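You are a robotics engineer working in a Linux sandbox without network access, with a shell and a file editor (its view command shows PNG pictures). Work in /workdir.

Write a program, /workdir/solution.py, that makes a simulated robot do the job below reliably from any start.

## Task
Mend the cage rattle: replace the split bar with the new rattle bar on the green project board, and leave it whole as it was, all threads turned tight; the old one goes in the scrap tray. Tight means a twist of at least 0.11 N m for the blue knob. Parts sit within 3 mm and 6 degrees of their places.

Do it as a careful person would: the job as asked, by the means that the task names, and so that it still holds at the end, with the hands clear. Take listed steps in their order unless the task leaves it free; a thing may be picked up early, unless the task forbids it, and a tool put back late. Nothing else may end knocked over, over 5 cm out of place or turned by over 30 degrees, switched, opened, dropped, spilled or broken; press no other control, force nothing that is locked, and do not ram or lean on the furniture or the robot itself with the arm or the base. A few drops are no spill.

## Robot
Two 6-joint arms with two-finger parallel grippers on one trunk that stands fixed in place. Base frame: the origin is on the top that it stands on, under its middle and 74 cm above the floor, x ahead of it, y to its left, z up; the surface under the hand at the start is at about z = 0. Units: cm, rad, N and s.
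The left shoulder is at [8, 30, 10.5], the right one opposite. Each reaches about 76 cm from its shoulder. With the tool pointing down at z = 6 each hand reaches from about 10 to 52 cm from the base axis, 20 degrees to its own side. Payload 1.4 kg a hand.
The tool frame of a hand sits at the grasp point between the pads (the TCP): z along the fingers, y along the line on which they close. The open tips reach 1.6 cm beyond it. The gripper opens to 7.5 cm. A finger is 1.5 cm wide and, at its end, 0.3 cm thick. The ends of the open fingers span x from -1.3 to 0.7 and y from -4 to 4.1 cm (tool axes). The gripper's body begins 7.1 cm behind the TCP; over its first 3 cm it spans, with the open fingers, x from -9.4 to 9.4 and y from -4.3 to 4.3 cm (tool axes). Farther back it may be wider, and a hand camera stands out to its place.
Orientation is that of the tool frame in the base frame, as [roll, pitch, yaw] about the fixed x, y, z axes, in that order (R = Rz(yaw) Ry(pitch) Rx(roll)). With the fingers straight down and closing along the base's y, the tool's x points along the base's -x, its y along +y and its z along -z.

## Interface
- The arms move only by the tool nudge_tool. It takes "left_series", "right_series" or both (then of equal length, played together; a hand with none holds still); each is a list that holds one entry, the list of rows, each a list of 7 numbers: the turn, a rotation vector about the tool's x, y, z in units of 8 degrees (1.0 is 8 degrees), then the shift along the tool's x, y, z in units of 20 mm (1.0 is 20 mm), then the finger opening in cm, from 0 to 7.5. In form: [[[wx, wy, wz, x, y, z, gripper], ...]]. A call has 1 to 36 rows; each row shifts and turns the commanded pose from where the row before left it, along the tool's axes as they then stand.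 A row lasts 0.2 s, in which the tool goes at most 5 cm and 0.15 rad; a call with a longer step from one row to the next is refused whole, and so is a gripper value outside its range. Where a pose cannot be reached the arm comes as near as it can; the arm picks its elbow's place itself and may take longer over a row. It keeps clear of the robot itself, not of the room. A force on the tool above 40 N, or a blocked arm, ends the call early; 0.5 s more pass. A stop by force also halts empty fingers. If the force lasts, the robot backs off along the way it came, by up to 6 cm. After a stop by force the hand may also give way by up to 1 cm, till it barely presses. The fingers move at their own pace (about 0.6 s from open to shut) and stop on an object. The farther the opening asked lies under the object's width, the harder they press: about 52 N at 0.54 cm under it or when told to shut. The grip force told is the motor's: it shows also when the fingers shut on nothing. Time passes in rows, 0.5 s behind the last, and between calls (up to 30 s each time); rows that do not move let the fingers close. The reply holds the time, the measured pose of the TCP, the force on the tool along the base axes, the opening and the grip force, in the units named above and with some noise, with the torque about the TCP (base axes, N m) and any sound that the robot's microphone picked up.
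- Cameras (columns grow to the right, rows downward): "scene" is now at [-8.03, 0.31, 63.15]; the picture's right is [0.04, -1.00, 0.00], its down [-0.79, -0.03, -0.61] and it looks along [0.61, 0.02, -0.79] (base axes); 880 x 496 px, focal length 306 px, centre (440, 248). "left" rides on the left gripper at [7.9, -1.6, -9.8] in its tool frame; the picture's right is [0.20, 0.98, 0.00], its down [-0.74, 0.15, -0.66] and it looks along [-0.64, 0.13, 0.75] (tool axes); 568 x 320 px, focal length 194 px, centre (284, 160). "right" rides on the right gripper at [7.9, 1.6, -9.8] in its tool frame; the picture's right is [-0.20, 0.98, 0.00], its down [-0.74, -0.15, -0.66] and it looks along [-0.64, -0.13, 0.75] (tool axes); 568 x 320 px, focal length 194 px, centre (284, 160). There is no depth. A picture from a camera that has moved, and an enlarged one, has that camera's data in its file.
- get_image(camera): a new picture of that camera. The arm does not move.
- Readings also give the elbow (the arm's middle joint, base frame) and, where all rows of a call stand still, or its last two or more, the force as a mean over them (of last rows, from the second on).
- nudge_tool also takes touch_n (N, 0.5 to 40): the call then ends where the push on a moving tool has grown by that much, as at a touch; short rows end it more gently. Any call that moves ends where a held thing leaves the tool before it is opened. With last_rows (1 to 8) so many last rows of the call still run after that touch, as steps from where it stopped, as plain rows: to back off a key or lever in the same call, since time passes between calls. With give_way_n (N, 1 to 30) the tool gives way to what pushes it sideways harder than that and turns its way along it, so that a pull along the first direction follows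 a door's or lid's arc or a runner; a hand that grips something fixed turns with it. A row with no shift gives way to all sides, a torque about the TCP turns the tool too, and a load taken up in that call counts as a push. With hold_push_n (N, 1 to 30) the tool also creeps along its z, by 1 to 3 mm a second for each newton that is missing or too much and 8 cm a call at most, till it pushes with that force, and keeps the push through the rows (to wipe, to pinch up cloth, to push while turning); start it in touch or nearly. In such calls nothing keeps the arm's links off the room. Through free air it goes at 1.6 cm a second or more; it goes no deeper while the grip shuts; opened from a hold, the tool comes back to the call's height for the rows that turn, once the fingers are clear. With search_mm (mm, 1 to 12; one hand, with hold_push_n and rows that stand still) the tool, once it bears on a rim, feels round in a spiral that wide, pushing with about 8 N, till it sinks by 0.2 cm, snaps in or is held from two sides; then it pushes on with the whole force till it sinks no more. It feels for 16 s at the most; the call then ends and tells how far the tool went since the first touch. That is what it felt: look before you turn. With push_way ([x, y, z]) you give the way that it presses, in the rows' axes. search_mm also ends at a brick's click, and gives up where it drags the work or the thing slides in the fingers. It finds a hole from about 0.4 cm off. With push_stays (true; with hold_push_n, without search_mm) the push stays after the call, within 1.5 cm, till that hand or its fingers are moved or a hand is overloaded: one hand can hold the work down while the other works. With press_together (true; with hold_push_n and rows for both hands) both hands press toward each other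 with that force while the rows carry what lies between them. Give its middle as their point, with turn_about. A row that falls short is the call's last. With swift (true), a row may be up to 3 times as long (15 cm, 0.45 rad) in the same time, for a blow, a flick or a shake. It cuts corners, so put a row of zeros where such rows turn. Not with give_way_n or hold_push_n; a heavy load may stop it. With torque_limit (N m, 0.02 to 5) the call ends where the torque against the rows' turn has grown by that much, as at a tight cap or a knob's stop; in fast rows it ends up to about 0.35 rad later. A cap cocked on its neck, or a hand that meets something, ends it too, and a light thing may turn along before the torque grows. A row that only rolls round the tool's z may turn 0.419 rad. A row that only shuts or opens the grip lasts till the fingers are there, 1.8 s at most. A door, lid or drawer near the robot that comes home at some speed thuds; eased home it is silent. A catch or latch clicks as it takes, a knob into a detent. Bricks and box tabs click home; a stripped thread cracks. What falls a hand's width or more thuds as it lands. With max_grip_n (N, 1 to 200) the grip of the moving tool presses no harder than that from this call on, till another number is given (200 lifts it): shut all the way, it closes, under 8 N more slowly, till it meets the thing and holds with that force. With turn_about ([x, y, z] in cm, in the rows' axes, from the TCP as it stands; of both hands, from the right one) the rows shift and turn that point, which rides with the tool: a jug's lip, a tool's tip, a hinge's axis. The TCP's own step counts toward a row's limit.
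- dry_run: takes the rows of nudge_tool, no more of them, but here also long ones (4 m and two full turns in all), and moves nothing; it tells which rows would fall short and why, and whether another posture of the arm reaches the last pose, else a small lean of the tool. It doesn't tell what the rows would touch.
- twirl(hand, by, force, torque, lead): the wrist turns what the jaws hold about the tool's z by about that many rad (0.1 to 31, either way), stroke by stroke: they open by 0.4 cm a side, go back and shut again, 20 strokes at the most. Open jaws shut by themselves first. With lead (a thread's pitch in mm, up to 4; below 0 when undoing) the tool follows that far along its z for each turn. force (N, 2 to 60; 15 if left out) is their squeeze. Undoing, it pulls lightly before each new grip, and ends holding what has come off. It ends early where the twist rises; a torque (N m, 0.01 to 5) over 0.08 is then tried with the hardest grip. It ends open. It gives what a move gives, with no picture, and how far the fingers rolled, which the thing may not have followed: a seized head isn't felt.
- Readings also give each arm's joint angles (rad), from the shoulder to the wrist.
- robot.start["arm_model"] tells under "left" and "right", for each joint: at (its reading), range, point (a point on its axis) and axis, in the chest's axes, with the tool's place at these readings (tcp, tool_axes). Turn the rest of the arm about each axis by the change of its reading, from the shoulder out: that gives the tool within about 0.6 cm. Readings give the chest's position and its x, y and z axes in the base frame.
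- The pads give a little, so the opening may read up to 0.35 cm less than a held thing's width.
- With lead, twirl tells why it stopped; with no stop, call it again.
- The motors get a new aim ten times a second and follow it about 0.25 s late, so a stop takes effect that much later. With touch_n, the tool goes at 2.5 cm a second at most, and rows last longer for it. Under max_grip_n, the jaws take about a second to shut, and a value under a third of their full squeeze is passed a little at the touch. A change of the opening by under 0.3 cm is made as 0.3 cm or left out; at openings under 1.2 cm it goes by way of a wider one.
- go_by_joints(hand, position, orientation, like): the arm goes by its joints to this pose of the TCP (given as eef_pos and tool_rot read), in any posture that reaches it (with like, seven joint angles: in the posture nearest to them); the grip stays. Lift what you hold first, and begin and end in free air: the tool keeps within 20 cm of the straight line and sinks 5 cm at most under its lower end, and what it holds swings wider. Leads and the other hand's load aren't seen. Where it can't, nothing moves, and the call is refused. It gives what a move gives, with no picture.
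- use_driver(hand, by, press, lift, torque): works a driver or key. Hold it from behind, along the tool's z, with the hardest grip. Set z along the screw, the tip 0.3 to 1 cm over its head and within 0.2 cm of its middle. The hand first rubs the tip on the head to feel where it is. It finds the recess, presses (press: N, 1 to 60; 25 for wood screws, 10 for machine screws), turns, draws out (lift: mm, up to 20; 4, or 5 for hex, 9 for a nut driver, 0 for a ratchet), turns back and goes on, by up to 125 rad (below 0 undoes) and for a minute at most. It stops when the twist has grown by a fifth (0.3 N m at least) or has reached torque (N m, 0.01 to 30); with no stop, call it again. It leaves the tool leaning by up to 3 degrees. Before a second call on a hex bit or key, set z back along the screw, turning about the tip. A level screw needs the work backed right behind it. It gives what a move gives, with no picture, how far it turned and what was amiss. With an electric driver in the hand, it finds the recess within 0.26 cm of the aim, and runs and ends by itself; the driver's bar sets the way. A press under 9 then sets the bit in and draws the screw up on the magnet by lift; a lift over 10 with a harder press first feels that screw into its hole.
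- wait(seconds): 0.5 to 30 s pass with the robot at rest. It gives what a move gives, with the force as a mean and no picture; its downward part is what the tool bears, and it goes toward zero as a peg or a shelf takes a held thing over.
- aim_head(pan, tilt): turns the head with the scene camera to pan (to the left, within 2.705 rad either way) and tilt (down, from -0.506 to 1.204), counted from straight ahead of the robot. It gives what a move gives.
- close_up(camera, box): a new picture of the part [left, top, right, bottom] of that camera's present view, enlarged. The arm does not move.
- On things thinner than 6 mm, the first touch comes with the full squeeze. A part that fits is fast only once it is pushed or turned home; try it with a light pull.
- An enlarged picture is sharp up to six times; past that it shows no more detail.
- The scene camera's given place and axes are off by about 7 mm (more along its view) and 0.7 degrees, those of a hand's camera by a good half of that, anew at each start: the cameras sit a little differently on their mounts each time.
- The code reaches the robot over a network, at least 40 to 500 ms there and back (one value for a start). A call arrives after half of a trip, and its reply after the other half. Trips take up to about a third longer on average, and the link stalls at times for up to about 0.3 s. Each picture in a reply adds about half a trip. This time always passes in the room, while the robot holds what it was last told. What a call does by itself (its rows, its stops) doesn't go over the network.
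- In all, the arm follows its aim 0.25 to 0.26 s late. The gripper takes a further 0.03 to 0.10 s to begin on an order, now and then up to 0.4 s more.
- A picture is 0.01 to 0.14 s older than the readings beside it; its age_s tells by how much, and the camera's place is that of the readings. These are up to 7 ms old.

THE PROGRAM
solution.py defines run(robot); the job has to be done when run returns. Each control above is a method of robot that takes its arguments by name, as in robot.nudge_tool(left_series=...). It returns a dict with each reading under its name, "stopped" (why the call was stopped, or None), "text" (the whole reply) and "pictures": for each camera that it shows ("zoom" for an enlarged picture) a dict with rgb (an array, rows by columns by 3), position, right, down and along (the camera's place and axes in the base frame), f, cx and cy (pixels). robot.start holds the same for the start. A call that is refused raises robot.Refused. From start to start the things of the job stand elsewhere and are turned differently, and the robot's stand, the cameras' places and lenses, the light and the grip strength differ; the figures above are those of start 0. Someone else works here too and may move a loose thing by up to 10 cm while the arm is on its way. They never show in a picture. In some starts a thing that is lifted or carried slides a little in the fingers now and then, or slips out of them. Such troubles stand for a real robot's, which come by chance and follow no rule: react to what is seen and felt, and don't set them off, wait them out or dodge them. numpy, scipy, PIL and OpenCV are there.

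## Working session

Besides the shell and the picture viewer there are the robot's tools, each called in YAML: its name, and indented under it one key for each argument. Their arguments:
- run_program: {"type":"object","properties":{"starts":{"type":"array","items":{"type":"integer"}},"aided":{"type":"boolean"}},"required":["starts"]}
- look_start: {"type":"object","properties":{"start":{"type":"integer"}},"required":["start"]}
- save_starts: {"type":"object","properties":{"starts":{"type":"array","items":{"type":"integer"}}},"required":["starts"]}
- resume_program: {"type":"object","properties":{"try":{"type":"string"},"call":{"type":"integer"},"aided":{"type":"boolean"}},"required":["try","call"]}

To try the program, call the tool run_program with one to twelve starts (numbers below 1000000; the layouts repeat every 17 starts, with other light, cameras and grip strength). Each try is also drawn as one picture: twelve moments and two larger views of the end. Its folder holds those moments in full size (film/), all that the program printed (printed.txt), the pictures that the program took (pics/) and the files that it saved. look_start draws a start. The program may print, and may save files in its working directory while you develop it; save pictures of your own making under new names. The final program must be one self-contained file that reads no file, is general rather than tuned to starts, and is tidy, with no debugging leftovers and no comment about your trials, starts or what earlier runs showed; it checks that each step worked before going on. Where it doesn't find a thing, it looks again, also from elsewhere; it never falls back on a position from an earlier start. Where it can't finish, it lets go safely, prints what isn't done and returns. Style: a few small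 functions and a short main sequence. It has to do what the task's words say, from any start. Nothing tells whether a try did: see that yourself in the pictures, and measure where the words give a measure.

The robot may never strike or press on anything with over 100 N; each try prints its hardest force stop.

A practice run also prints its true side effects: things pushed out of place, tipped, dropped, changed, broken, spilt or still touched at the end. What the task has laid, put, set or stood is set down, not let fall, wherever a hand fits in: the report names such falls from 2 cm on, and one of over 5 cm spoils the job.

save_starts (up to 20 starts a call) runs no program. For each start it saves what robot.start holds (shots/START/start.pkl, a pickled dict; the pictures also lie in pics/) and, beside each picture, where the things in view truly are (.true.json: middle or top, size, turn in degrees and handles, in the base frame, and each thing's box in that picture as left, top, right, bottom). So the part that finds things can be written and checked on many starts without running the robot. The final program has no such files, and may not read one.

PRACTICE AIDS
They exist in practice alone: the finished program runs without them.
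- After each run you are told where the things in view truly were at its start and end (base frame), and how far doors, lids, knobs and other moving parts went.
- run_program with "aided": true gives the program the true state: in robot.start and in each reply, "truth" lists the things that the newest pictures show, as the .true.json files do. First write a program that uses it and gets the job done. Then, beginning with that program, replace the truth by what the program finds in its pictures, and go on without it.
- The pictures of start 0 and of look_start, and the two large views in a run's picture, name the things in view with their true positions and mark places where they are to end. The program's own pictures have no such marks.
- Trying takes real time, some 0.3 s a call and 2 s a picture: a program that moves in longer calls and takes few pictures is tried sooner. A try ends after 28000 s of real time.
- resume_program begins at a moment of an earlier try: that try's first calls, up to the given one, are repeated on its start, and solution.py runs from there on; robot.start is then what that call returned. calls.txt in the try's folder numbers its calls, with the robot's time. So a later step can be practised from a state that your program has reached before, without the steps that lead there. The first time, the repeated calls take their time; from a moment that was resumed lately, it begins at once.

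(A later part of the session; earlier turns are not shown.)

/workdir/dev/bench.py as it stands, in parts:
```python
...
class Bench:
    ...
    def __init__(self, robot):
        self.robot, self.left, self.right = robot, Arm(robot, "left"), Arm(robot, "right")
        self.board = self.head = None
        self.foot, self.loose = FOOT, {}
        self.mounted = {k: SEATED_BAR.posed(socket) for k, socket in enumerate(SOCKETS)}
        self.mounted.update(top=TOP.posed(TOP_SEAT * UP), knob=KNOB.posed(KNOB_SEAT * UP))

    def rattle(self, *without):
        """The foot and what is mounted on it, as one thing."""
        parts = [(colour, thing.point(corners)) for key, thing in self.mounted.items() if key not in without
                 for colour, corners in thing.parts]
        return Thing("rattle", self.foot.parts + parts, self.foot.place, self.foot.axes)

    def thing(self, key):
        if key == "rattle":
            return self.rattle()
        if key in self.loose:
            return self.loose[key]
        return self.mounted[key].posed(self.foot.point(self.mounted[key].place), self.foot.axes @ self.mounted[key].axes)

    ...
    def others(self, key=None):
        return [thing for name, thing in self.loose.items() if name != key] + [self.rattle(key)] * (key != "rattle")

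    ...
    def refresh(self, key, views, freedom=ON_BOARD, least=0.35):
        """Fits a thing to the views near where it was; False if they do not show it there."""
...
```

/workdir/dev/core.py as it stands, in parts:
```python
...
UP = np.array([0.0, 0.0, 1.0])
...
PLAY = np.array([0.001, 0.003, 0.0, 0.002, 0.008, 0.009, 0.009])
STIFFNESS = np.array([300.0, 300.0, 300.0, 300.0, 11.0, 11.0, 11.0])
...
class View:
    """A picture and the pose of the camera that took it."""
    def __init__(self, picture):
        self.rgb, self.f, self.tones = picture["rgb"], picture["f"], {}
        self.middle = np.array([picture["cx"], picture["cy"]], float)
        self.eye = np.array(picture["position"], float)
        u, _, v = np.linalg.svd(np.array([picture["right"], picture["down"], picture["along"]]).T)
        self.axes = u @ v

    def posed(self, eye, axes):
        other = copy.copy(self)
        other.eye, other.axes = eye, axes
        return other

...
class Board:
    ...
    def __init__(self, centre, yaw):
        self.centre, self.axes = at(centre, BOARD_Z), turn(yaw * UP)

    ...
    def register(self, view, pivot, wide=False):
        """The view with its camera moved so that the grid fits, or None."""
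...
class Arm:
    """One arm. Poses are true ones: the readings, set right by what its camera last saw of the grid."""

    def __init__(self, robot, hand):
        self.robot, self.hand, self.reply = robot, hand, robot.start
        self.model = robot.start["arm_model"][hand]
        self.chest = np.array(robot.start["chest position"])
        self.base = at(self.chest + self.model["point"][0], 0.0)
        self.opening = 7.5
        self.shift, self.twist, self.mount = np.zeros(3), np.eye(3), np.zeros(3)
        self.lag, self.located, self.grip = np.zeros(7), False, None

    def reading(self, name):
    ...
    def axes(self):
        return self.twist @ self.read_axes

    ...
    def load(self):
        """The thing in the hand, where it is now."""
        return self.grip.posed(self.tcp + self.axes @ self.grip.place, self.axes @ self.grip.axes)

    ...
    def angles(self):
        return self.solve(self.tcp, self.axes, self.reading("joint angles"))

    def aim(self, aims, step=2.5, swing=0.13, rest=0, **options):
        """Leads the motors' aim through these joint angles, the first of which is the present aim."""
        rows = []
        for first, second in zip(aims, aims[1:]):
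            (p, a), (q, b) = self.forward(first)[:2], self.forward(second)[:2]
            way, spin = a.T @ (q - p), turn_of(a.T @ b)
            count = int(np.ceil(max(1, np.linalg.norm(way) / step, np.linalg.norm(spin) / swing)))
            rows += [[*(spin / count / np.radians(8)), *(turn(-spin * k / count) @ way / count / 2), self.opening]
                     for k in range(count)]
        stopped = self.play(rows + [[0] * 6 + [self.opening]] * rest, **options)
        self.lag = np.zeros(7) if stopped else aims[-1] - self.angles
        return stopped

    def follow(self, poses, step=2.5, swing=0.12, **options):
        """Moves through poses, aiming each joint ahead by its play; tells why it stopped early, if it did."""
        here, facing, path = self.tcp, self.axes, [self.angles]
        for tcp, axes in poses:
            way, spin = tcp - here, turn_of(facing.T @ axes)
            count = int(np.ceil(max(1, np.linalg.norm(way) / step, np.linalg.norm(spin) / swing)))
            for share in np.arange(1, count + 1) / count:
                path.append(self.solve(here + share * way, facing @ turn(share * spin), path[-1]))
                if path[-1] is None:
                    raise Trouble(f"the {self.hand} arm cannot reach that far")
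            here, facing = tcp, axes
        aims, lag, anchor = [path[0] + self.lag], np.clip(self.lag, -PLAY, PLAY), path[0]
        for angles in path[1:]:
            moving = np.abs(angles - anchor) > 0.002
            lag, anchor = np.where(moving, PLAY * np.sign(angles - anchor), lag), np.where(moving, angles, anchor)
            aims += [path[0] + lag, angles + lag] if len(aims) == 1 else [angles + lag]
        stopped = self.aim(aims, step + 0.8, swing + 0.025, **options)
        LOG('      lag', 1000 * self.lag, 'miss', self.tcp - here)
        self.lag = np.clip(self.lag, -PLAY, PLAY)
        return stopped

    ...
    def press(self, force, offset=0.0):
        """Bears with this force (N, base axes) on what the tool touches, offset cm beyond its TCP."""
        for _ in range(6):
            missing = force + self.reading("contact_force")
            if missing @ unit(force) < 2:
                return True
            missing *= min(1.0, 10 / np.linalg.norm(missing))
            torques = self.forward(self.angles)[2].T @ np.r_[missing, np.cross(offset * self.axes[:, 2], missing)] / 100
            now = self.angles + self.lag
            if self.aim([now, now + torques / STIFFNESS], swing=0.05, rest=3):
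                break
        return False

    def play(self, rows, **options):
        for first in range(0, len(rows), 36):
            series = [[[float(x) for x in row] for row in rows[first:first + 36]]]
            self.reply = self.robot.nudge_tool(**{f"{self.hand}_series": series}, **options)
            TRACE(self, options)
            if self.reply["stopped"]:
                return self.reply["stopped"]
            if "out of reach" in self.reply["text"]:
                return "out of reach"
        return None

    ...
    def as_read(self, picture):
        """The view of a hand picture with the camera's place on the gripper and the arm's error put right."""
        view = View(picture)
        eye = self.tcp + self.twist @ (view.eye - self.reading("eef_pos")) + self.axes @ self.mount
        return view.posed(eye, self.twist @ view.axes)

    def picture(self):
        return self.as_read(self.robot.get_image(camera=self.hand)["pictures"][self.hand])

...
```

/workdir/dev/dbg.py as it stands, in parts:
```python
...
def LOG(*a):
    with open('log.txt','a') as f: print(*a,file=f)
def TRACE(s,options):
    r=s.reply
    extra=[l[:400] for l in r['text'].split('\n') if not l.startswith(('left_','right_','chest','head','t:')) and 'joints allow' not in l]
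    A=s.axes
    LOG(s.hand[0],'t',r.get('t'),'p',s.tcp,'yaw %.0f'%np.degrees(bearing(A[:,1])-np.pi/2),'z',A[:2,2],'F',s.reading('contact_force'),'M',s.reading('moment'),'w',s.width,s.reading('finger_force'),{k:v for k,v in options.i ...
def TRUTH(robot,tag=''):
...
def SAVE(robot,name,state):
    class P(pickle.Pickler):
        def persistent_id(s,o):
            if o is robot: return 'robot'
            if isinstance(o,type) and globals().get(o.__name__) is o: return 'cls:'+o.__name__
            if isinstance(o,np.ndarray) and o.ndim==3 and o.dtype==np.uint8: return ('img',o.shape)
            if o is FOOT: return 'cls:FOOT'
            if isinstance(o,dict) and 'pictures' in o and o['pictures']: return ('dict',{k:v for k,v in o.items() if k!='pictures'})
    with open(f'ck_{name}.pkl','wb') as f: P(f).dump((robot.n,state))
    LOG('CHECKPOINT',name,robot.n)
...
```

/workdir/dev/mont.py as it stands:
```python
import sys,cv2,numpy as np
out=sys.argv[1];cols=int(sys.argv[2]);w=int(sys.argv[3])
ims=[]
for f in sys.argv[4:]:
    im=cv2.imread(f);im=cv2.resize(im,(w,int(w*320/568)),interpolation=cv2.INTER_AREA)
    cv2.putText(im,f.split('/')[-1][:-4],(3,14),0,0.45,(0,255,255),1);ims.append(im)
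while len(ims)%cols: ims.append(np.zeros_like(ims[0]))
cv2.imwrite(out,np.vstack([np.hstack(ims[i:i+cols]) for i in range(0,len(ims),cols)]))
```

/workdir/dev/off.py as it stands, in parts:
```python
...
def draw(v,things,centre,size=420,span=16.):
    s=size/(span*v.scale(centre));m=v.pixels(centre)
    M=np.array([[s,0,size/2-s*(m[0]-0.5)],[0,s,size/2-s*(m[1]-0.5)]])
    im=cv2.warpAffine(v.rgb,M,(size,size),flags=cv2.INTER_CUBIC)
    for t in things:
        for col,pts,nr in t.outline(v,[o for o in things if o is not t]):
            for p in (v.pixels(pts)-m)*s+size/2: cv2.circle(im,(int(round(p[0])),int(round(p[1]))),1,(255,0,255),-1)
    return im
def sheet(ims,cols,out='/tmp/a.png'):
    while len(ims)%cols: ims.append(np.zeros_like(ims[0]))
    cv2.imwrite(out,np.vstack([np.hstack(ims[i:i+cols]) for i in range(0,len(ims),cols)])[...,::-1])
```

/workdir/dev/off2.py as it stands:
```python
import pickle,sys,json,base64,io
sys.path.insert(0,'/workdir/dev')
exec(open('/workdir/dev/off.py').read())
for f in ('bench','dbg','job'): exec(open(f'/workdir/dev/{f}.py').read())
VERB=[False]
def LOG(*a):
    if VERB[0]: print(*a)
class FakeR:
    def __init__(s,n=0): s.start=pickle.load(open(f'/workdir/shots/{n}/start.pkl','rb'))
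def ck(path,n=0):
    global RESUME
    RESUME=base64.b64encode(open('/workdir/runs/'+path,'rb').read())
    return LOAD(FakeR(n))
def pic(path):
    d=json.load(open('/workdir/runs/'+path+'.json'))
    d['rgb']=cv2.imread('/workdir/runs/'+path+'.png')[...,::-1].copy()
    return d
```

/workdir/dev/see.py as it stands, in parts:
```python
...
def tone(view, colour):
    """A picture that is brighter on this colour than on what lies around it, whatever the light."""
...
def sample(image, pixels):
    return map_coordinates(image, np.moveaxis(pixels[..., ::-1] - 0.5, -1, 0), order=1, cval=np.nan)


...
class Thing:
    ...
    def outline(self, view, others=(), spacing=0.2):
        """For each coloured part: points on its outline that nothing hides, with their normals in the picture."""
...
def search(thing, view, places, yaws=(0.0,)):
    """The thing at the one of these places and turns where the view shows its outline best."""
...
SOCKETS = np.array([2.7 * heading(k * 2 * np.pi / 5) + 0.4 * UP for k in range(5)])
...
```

View /tmp/a.png

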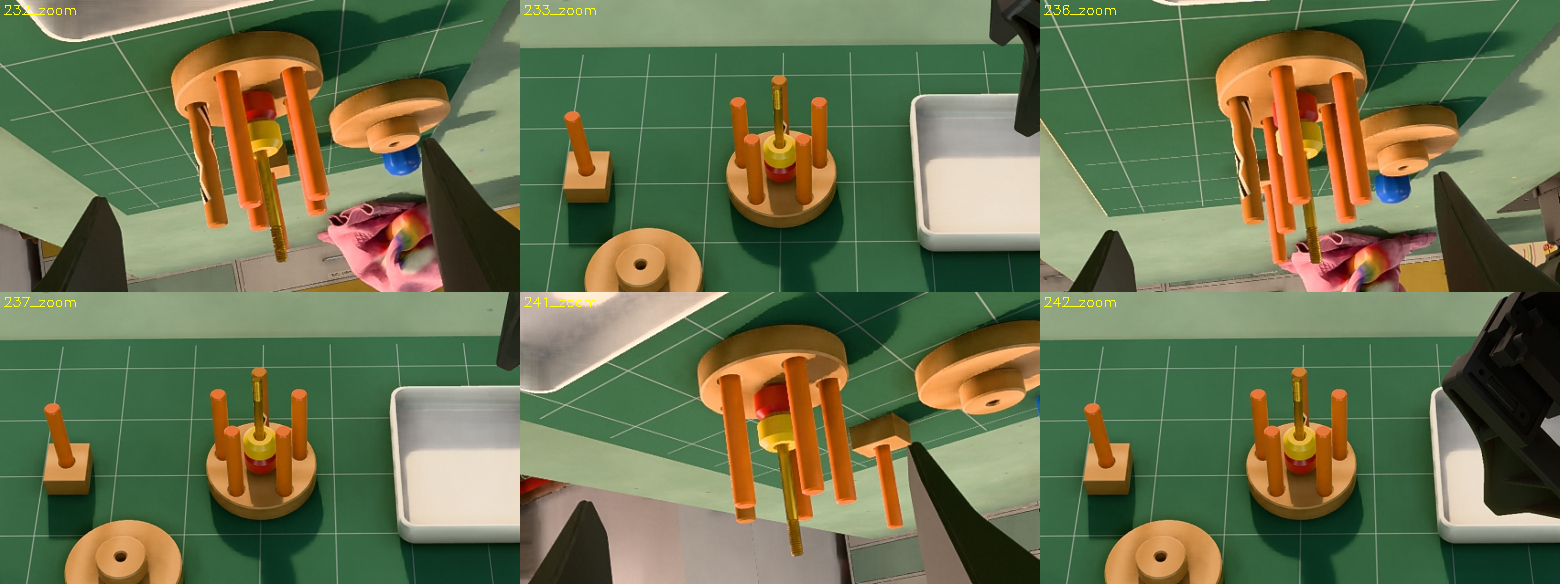

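```bash
cd /workdir; grep -E "^find|refresh rattle" runs/040_start15/log.txt | sed -E 's/  */ /g' | (head -5; echo ...; tail -4); for s in 1 2 10 12 13 14; do grep "^find rattle" runs/040_start$s/log.txt | head -1; done; cd dev; cat > e22.py <<'EOF'
exec(open('/workdir/dev/off2.py').read())
b=ck('040_start15/ck_take_top_off.pkl',15)
ims=[]
for n in (233,):
    v=View(pic(f'040_start15/pics/{n}_zoom')).posed(b.head.eye,b.head.axes)
    ims.append(draw(v,[b.rattle()],b.foot.place+4*UP,500))
v=View(pic(f'040_start15/pics/012_zoom')).posed(b.head.eye,b.head.axes)
b0=ck('040_start15/ck_survey.pkl',15)
ims.append(draw(v,[b0.rattle()],b.foot.place+4*UP,500))
sheet(ims,2)
EOF
python3 e22.py
```

```text
find rattle 1 [39.01 1.99 0.8 ] -72.1 0.98
find tray 1 [ 38.99 -12.44 0.8 ] -0.3 0.81
find new bar 1 [38.95 14.97 0.8 ] 0.0 1.0
 refresh rattle [39. 2.01 0.8 ] d [-0.01 0.02 0. ] yaw -72.3 tilt 0.0 share 0.82
 refresh rattle [39.02 2.03 0.8 ] d [0.02 0.02 0. ] yaw -72.3 tilt 0.0 share 0.89
...
find rattle 1 [33.67 -3.4   0.8 ] -0.1 0.98
find rattle 1 [37.03  2.24  0.8 ] 144.2 0.97
find rattle 1 [32.34 -3.28  0.8 ] -1.1 0.97
find rattle 1 [38.43  3.59  0.8 ] -72.0 0.97
find rattle 1 [37.9   2.47  0.8 ] 0.2 0.96
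find rattle 1 [38.63  1.88  0.8 ] -1.1 0.98
```

View /tmp/a.png

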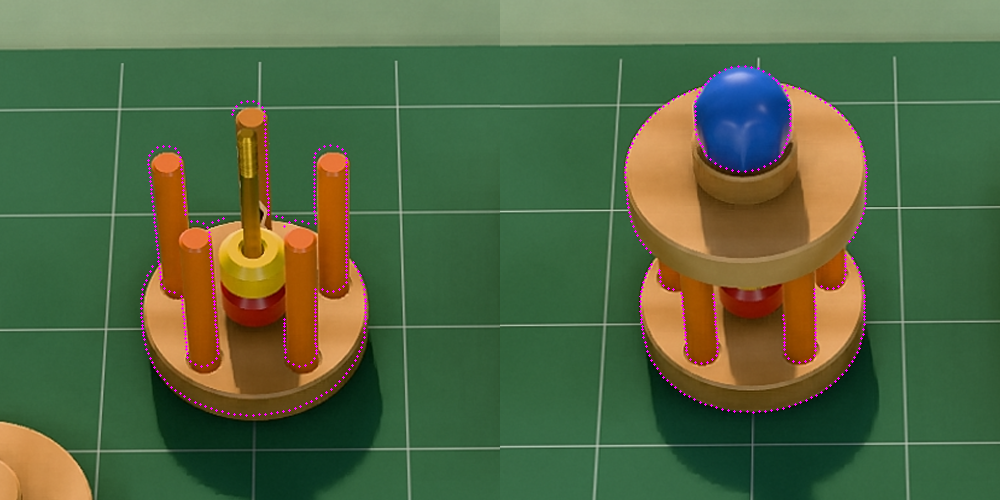

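```bash
cd /workdir; sed -n '/CHECKPOINT take_top_off/,$p' runs/040_start15/log.txt | grep -E "^find|refresh rattle|DULL|register" | sed -E 's/  */ /g' | cut -c1-120; sed -n '/CHECKPOINT take_top_off/,/DULL/p' runs/040_start14/log.txt | grep -E "^find|refresh rattle|DULL|register" | sed -E 's/  */ /g' | cut -c1-120; cd dev; cat > e22.py <<'EOF'
exec(open('/workdir/dev/off2.py').read())
b=ck('040_start15/ck_take_top_off.pkl',15)
v=View(pic(f'040_start15/pics/233_zoom')).posed(b.head.eye,b.head.axes)
b.refresh('rattle',[v])
for n in (232,236):
    im=pic(f'040_start15/pics/{n}_zoom')
    v=View(im); t=tone(v,'orange')
    cv2.imwrite(f'/tmp/t{n}.png',np.hstack([v.rgb[...,::-1],cv2.cvtColor(np.uint8(np.clip(t*80,0,255)),cv2.COLOR_GRAY2BGR)]))
    print(v.rgb.shape)
EOF
python3 e22.py; python3 mont.py /tmp/a.png 1 1200 /tmp/t232.png /tmp/t236.png
```

```text
 register [-1.39 0.26 -0.79] [-0.52 2.92 -0.72] 809 0.83
 refresh rattle [38.87 1.88 0.8 ] d [-0.02 -0.08 0. ] yaw -72.6 tilt 0.0 share 0.82
DULL [0.14 0.23 0.19 0.27 0.06] [104, 111, 68, 101, 85]
 register [0.02 0.04 0.06] [-0.04 -0.08 -0.16] 742 0.89
 refresh rattle [38.89 1.89 0.8 ] d [0.02 0. 0. ] yaw -72.7 tilt 0.0 share 0.81
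DULL [0.16 0.24 0.17 0.18 0.06] [180, 222, 155, 207, 174]
 register [ 0.06 -0.29 -0.72] [-0.65 0.03 1.16] 690 0.9
 refresh rattle [38.84 1.88 0.8 ] d [-0.05 -0.01 0. ] yaw -72.6 tilt 0.0 share 0.84
DULL [0.16 0.26 0.18 0.13 0.06] [261, 269, 221, 343, 260]
 register [-1.19 -0.31 -1. ] [-0.14 2.01 0.17] 908 0.86
 refresh rattle [38.74 1.71 0.8 ] d [ 0.03 -0.14 0. ] yaw -0.9 tilt 0.0 share 0.90
DULL [0.72 0.01 0.04 0.04 0.02] [112, 67, 84, 84, 81]
(320, 568, 3)
(320, 568, 3)
```

View /tmp/a.png

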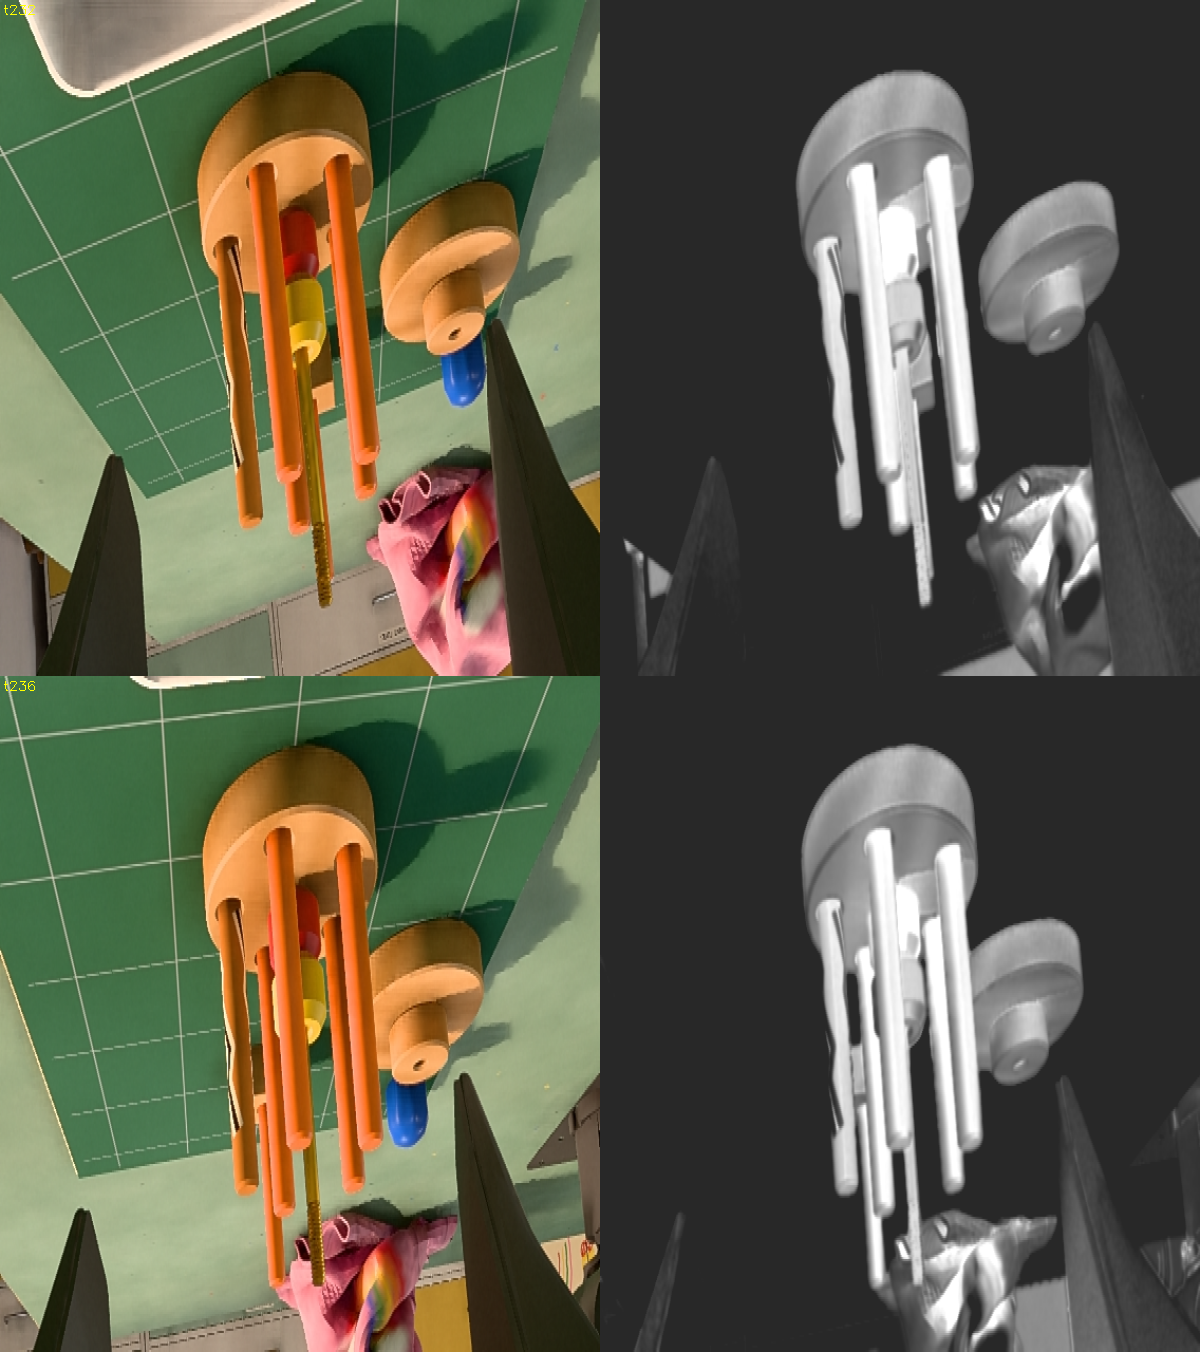

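```bash
cd /workdir/dev; cat > e23.py <<'EOF'
exec(open('/workdir/dev/off2.py').read())
import glob,os,re
def cracks(bench,view,thr,green):
    scale=view.scale(bench.foot.place)
    pixels=[np.vstack([view.pixels(points)-inset*scale*normals for _,points,normals in bench.thing(key).outline(view,bench.others(key)) for inset in (0.12,0.25,0.38,0.5)]) for key in range(5)]
    tones=[sample(tone(view,'orange'),p) for p in pixels]
    warm=[sample(view.rgb[...,0]-green*view.rgb[...,1].astype(np.float32),p)>0 for p in pixels]
    level=thr*np.nanmedian(np.concatenate(tones))
    return np.array([[np.sum((t<level)&w),len(t)] for t,w in zip(tones,warm)])
for run in sorted(glob.glob('/workdir/runs/*/ck_take_top_off.pkl')):
    d=run.split('/')[3]; s=int(d.split('start')[1])
    try: b=ck(d+'/ck_take_top_off.pkl',s)
    except Exception as e: print(d,'x'); continue
    n0=int(re.search(r'CHECKPOINT take_top_off (\d+)',open(f'/workdir/runs/{d}/log.txt').read())[1])
    files=sorted(glob.glob(f'/workdir/runs/{d}/pics/*.png'),key=lambda f:int(os.path.basename(f).split('_')[0]))
    names=[os.path.basename(f)[:-4] for f in files]
    for i,n in enumerate(names[:-2]):
        if n.endswith('right') and names[i+1].endswith('zoom') and names[i+2].endswith('zoom') and int(n.split('_')[0])>n0 and int(n.split('_')[0])<n0+45:
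            v=View(pic(f'{d}/pics/{n}'));t=b.board.register(v,v.eye+12*v.axes[:,2],wide=True)
            if t is None: continue
            z=View(pic(f'{d}/pics/{names[i+1]}')).posed(t.eye,t.axes);sc=View(pic(f'{d}/pics/{names[i+2]}')).posed(b.head.eye,b.head.axes)
            b.refresh('rattle',[z,sc])
            k=int(np.argmax((b.foot.axes@SOCKETS.T)[0]))
            out=[]
            for thr,g in((.5,0),(.5,1),(.4,1)):
                c=cracks(b,z,thr,g);c2=cracks(b,sc,thr,g)
                out.append(' '.join('%2d'%x for x in np.roll(100*c[:,0]/np.maximum(c[:,1],100),-k))+' / '+' '.join('%2d'%x for x in np.roll(100*c2[:,0]/np.maximum(c2[:,1],100),-k)))
            print(d,n,' | '.join(out))
EOF
python3 e23.py
```

```text
032_start2 234_right 12  0  0  0  0 / 24  0  0  0  0 | 12  0  0  0  0 / 24  0  0  0  0 |  6  0  0  0  0 / 16  0  0  0  0
032_start4 235_right 18  0  2  0  0 / 35  0  0  0  0 | 18  0  2  0  0 / 35  0  0  0  0 | 12  0  0  0  0 / 29  0  0  0  0
040_start1 238_right 16  2  2  2  0 / 30  0  0  0  1 | 16  2  2  2  0 / 30  0  0  0  1 | 12  1  1  1  0 / 26  0  0  0  0
040_start10 260_right 11  0  1  0  0 / 22  0  0  0  0 | 11  0  1  0  0 / 22  0  0  0  0 |  8  0  0  0  0 / 18  0  0  0  0
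040_start12 239_right 12  0  1  0  0 /  5  0  0  0  0 | 12  0  1  0  0 /  5  0  0  0  0 |  9  0  0  0  0 /  4  0  0  0  0
040_start13 229_right 12  0  1  0  0 /  4  0  0  0  0 | 12  0  1  0  0 /  4  0  0  0  0 | 11  0  0  0  0 /  3  0  0  0  0
040_start14 267_right 12  0  1  2  0 / 12  0  0  0  0 | 12  0  1  2  0 / 12  0  0  0  0 | 12  0  1  1  0 /  9  0  0  0  0
040_start15 231_right  7  0  0  0  0 /  9  3  1  3  3 |  7  0  0  0  0 /  5  0  0  1  0 |  4  0  0  0  0 /  2  0  0  0  0
040_start15 235_right 10  0  0  0  0 / 11  4  1  3  4 | 10  0  0  0  0 /  6  1  0  1  1 |  6  0  0  0  0 /  2  0  0  0  0
040_start2 244_right 12  0  0  0  0 /  6  0  0  0  0 | 12  0  0  0  0 /  6  0  0  0  0 | 10  0  0  0  0 /  4  0  0  0  0
```

```bash
cd /workdir/dev; cat > e21.py <<'EOF'
exec(open('/workdir/dev/off2.py').read())
for s in (1,2,10,12,13,14,15):
  for c in ('take_knob_off','take_top_off','put_top_back','put_knob_back'):
    try: b=ck(f'040_start{s}/ck_{c}.pkl',s)
    except Exception as e: continue
    r0,r1=b.right.reply,b.left.reply
    print(s,c,r0['t'],r1['t'],r0['right_contact_force'],r1['right_contact_force'],'dp',np.array(r1['right_eef_pos'])-r0['right_eef_pos'],'dq',1000*(np.array(r1['right_joint angles'])-r0['right_joint angles']))
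print(list(r0.keys()))
EOF
python3 e21.py
```

```text
1 take_knob_off 40.1 361.4 [-4.4, -2.5, 27.2] [-1.7, 0.0, 29.5] dp [ 0.54 -0.13  0.01] dq [ -2.   4.   0.  -2. -11.  25.   9.]
1 take_top_off 40.1 407.5 [-4.4, -2.5, 27.2] [-1.3, -0.5, 28.0] dp [ 0.57 -0.14  0.01] dq [ -2.   4.   0.  -2. -12.  26.  11.]
1 put_top_back 567.3 645.9 [-0.3, 0.0, 28.1] [-1.4, -0.3, 28.4] dp [ 0.08 -0.04 -0.01] dq [ 0.  0.  0.  2. -7.  5.  5.]
2 take_knob_off 32.0 326.8 [-4.6, -2.6, 27.9] [-1.8, 1.0, 25.9] dp [ 0.5  -0.05 -0.03] dq [ 3.  2.  0. -2. -9. 28.  7.]
2 take_top_off 32.0 363.1 [-4.6, -2.6, 27.9] [-0.1, 0.9, 27.4] dp [ 0.5  -0.07 -0.03] dq [ 3.  2.  0. -2. -9. 28.  7.]
2 put_top_back 488.5 559.9 [2.4, 1.4, 28.3] [1.0, 0.0, 28.5] dp [-0.02 -0.03 -0.01] dq [ 0. -2.  0.  0.  3.  2.  7.]
10 take_knob_off 28.5 334.6 [0.4, 0.0, 29.7] [-1.0, 0.9, 28.2] dp [ 0.45 -0.15 -0.03] dq [  2.  -2.   0.   0. -10.  28.  13.]
10 take_top_off 28.5 367.6 [0.4, 0.0, 29.7] [-2.2, 0.6, 28.9] dp [ 0.49 -0.15 -0.03] dq [  2.  -2.   0.   0. -10.  29.  13.]
10 put_top_back 489.7 588.7 [4.8, 2.6, 26.3] [-1.1, 0.9, 29.2] dp [ 0.09 -0.01 -0.02] dq [ 0.  2.  0.  0. -1.  2.  5.]
10 put_knob_back 489.7 954.1 [4.8, 2.6, 26.3] [-0.3, 0.9, 28.3] dp [ 0.25 -0.1  -0.05] dq [  2.  -2.   0.   3. -10.  18.  14.]
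12 take_knob_off 37.1 335.6 [0.9, 1.9, 27.5] [-1.3, 1.4, 30.3] dp [ 0.24 -0.16 -0.04] dq [ 0. -4.  0.  0.  4. 19. 12.]
12 take_top_off 37.1 373.6 [0.9, 1.9, 27.5] [-1.5, -0.5, 29.5] dp [ 0.26 -0.17 -0.04] dq [-2. -2.  0.  0.  4. 21. 12.]
12 put_top_back 503.6 561.9 [-5.7, -1.7, 28.5] [-2.6, -0.3, 28.9] dp [ 0.15 -0.01 -0.01] dq [ 0.  1.  0. -2. -2.  4.  4.]
12 put_knob_back 503.6 991.4 [-5.7, -1.7, 28.5] [-1.6, -0.1, 26.1] dp [ 0.86 -0.24  0.  ] dq [ -1.   3.   0.  -2. -18.  39.  13.]
13 take_knob_off 28.8 319.7 [2.5, 2.7, 26.1] [-1.7, 0.7, 28.3] dp [ 0.22 -0.16 -0.04] dq [-3.  0.  0. -4.  4.  7.  1.]
13 take_top_off 28.8 354.4 [2.5, 2.7, 26.1] [0.3, -0.9, 28.4] dp [ 0.24 -0.17 -0.04] dq [-3.  0.  0. -4.  4.  7.  1.]
13 put_top_back 482.2 541.2 [0.5, 1.2, 27.6] [-0.8, 0.0, 28.2] dp [ 0.04 -0.01  0.  ] dq [ 0.  0.  0.  1. -4.  2.  2.]
13 put_knob_back 482.2 945.8 [0.5, 1.2, 27.6] [0.1, 0.4, 28.1] dp [ 0.24 -0.09  0.02] dq [ 0.  1.  0.  1. -7. 12.  9.]
14 take_knob_off 29.7 333.4 [3.6, 4.4, 28.6] [-1.6, 0.5, 32.1] dp [ 0.16 -0.11 -0.04] dq [-2.  0.  0. -4.  5. 14.  7.]
14 take_top_off 29.7 368.3 [3.6, 4.4, 28.6] [-1.8, 0.2, 31.7] dp [ 0.19 -0.12 -0.04] dq [-2.  2.  0. -4.  5. 13.  7.]
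15 take_knob_off 26.9 294.7 [4.7, 3.7, 27.3] [1.2, 0.3, 29.2] dp [-0.39 -0.05 -0.01] dq [ -2.  -3.   0.   2.  12. -20.  -2.]
15 take_top_off 26.9 328.1 [4.7, 3.7, 27.3] [0.6, -0.3, 30.4] dp [-0.42 -0.05 -0.01] dq [ -2.  -3.   0.   2.  12. -21.  -4.]
['stopped', 'text', 't', 'left_eef_pos', 'left_tool_rot', 'left_contact_force', 'left_mean force', 'left_moment', 'left_grip_width', 'left_finger_force', 'left_joint angles', 'left_elbow', 'right_eef_pos', 'right_tool_rot', 'right_contact_force', 'right_mean force', 'right_moment', 'right_grip_width', 'right_finger_force', 'right_joint angles', 'right_elbow', "right joints allow a turn about the tool's z of", 'chest position', 'chest axes', 'head pan, tilt', 'truth', 'pictures']
```

```bash
cd /workdir; python3 dev/mont.py /tmp/a.png 2 800 $(ls runs/040_start2/film/* | tail -1) $(ls runs/040_start2/pics/*right.png | tail -1) $(ls runs/040_start2/pics/*left.png | tail -1) $(ls runs/040_start2/pics/*scene.png | tail -1); tail -1 runs/040_start2/log.txt | cut -c1-900; tail -3 runs/040_start2/log.txt | head -2 | cut -c1-200
```

```text
      lag [0. 0. 0. 0. 0. 0. 0.] miss [0.11 0.08 0.05]
      slide [ 0.01 -0.03 -0.66]
l t 596.1 p [36.92  2.1  12.67] yaw 18 z [0.2  0.08] F [-3.2  2.6 -2.9] M [-0.01 -0.04  0.01] w 2.52 36.5  stopped in row 3 (right hand): the force on the tool passed its limit at 40 N (the readings a
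```

View /tmp/a.png

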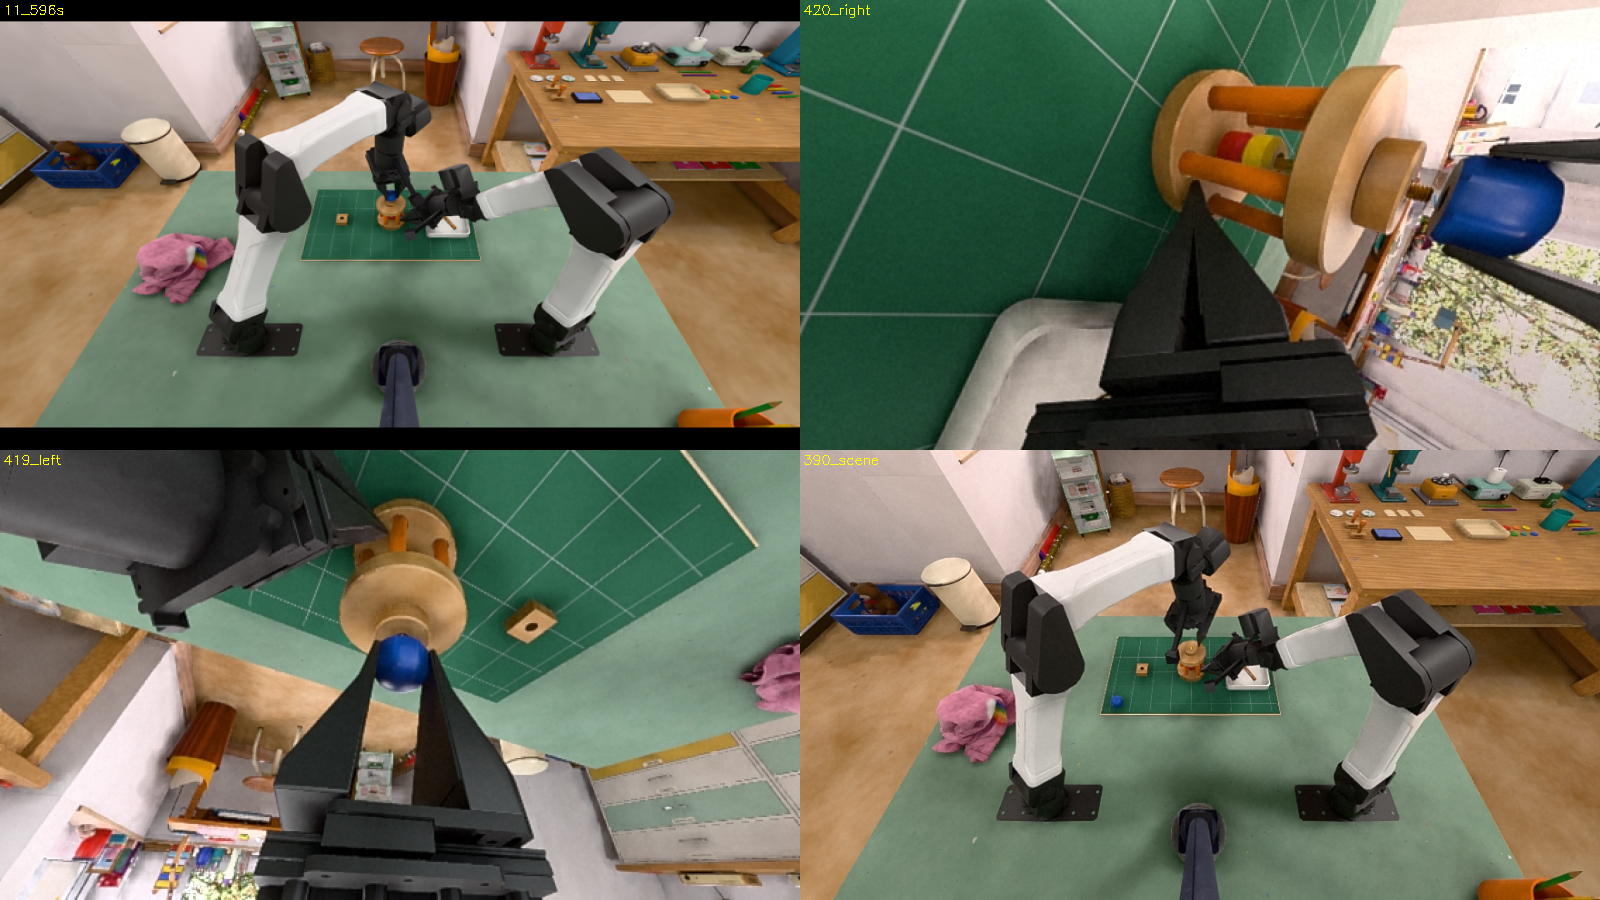

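```bash
cd /workdir/dev; cp core.py core_v4.py; cp bench.py bench_v4.py; python3 - <<'EOF'
s=open('core.py').read()
s=s.replace('''    def __init__(self, robot, hand):
        self.robot, self.hand, self.reply = robot, hand, robot.start
''','''    def __init__(self, robot, hand, readings):
        self.robot, self.hand, self.reply = robot, hand, readings
''')
s=s.replace("        self.lag, self.located, self.grip = np.zeros(7), False, None\n","        self.aimed, self.located, self.grip = self.angles, False, None\n")
s=s.replace('''        """Leads the motors' aim through these joint angles, the first of which is the present aim."""
        rows = []
        for first, second in zip(aims, aims[1:]):''','''        """Leads the motors' aim through these joint angles."""
        rows = []
        for first, second in zip([self.aimed] + aims, aims):''')
s=s.replace("        self.lag = np.zeros(7) if stopped else aims[-1] - self.angles\n","        self.aimed = self.angles if stopped else aims[-1]\n")
s=s.replace("aims, lag, anchor = [path[0] + self.lag], np.clip(self.lag, -PLAY, PLAY), path[0]","aims, lag, anchor = [], np.clip(self.aimed - path[0], -PLAY, PLAY), path[0]")
s=s.replace("aims += [path[0] + lag, angles + lag] if len(aims) == 1 else [angles + lag]","aims += [angles + lag] if aims else [path[0] + lag, angles + lag]")
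s=s.replace("""        LOG('      lag', 1000 * self.lag, 'miss', self.tcp - here)
        self.lag = np.clip(self.lag, -PLAY, PLAY)
""","""        self.aimed = np.clip(self.aimed, self.angles - PLAY, self.angles + PLAY)
""")
s=s.replace("""            now = self.angles + self.lag
            if self.aim([now, now + torques / STIFFNESS], swing=0.05, rest=3):""","""            if self.aim([self.aimed + torques / STIFFNESS], swing=0.05, rest=3):""")
s=s.replace("""            self.reply = self.robot.nudge_tool(**{f"{self.hand}_series": series}, **options)""","""            self.reply.update(self.robot.nudge_tool(**{f"{self.hand}_series": series}, **options))""")
s=s.replace("""        return self.as_read(self.robot.get_image(camera=self.hand)["pictures"][self.hand])""","""        self.reply.update(self.robot.get_image(camera=self.hand))
        return self.as_read(self.reply["pictures"][self.hand])""")
open('core.py','w').write(s)

s=open('bench.py').read()
s=s.replace("""        self.robot, self.left, self.right = robot, Arm(robot, "left"), Arm(robot, "right")
""","""        self.robot, readings = robot, dict(robot.start)
        self.left, self.right = Arm(robot, "left", readings), Arm(robot, "right", readings)
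""")
open('bench.py','w').write(s)
s=open('dbg.py').read()
s=s.replace("""            if isinstance(o,dict) and 'pictures' in o and o['pictures']: return ('dict',{k:v for k,v in o.items() if k!='pictures'})
""","""            if isinstance(o,dict) and 'pictures' in o: o['pictures']={}
""")
s=s.replace("r['stopped'] or '',extra or '')","r['stopped'] or '',extra or '','oF',r[('right' if s.hand=='left' else 'left')+'_contact_force'])")
open('dbg.py','w').write(s)
EOF
grep -n "lag" core.py bench.py job.py | head -20; python3 - <<'EOF'
import pickle
s=pickle.load(open('/workdir/shots/0/start.pkl','rb'));print(list(s.keys()))
EOF
grep -h "  load" ../runs/040_start14/log.txt | sed -E 's/  */ /g' | cut -c1-110
```

```text
core.py:342:        aims, lag, anchor = [], np.clip(self.aimed - path[0], -PLAY, PLAY), path[0]
core.py:345:            lag, anchor = np.where(moving, PLAY * np.sign(angles - anchor), lag), np.where(moving, angles, anchor)
core.py:346:            aims += [angles + lag] if aims else [path[0] + lag, angles + lag]
['stopped', 'text', 't', 'left_eef_pos', 'left_tool_rot', 'left_contact_force', 'left_moment', 'left_grip_width', 'left_finger_force', 'left_joint angles', 'left_elbow', 'right_eef_pos', 'right_tool_rot', 'right_contact_force', 'right_moment', 'right_grip_width', 'right_finger_force', 'right_joint angles', 'right_elbow', 'chest position', 'chest axes', 'head pan, tilt', 'pictures', 'arm_model']
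 load knob [28.73 22.59 2.23] d [ 0.09 -0.09 -0.19] axis [ 1.26 -0.49] share 0.92
 load top [30.95 12.36 2.25] d [0.03 0.01 0.22] axis [-0.02 0.71] share 0.91
 load bar [44.59 1.46 3.5 ] d [ 0. -0.16 0.1 ] axis [-0.21 0.32] share 0.75
 load bar [41.53 2.15 2.65] d [ 0.07 0.11 -0.08] axis [-0.21 -1.07] share 0.77
 load bar [41.49 1.82 1.09] d [-0.06 -0.03 -0.09] axis [-0.44 -0.36] share 0.64
```

```bash
cd /workdir; grep -c HOME runs/040_start{1,2,10,12,13}/log.txt | tr '\n' ' '; grep -h HOME runs/040_start{1,2,10,12,13}/log.txt | sed -E 's/  */ /g' | tr '\n' ' '; echo; grep -h GAP runs/040_start{1,2,10,12,13,14,15}/log.txt | awk '{printf "%s ", $2}'; echo;  grep -h -E "TRUTH (touch|laid)" runs/040_start{1,10,12}/log.txt | sed -E 's/  */ /g' | cut -c1-150; python3 - <<'EOF'
from PIL import Image
im=Image.open('/workdir/runs/040_start2/pics/419_left.png').crop((330,90,430,160)).resize((600,420),Image.BICUBIC)
im2=Image.open('/workdir/runs/040_start15/pics/233_zoom.png').crop((30,150,230,370)).resize((382,420),Image.BICUBIC)
o=Image.new('RGB',(982,420));o.paste(im,(0,0));o.paste(im2,(600,0));o.save('/tmp/a.png')
EOF
```

```text
runs/040_start1/log.txt:3 runs/040_start2/log.txt:2 runs/040_start10/log.txt:5 runs/040_start12/log.txt:3 runs/040_start13/log.txt:3 HOME [-0.03 -0.19 -0.12] HOME [ 0.03 -0.1 0.07] HOME [-0.03 0. 0.6 ] HOME [ 0.03 -0.17 -0.28] HOME [ 0.05 -0.05 0.1 ] HOME [-0.01 0.03 -0.07] HOME [ 0.09 -0.04 0.88] HOME [0.06 0.02 0.95] HOME [ 0.08 -0.02 0.14] HOME [0.03 0.02 0.59] HOME [ 0.01 0.02 -0.12] HOME [ 0.04 -0.05 0.09] HOME [0.06 0.01 0.58] HOME [-0.03 0.03 -0.08] HOME [ 0.03 -0.04 0.09] HOME [-0.01 -0.03 0.6 ] 
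0.46 0.5 0.53 1.22 0.49 0.44 0.48 0.5 1.37 0.45 0.48 0.52 1.23 0.52 0.45 0.48 0.94 0.48 0.47 0.51 1.29 0.47 0.44 0.47 0.51 1.06 0.48 0.51 1.21 
TRUTH touch split bar [ 30.28 -19.31 4.8 ] y81 t3; scrap tray [ 33.78 -17.81 1.9 ] y90 t0
TRUTH laid split bar [ 33.38 -17.91 2.4 ] y102 t78; scrap tray [ 33.78 -17.81 1.9 ] y90 t0
TRUTH touch split bar [ 28.94 -19.38 5.1 ] y80 t4; scrap tray [ 32.34 -17.78 1.9 ] y90 t0
TRUTH laid split bar [ 31.94 -18.08 2.4 ] y104 t78; scrap tray [ 32.34 -17.78 1.9 ] y90 t0
TRUTH touch split bar [ 36.43 -12.12 4.5 ] y36 t29; scrap tray [ 38.53 -10.92 1.9 ] y90 t0
TRUTH laid split bar [ 38.23 -11.22 2.3 ] y81 t78; scrap tray [ 38.43 -10.92 1.9 ] y90 t0
```

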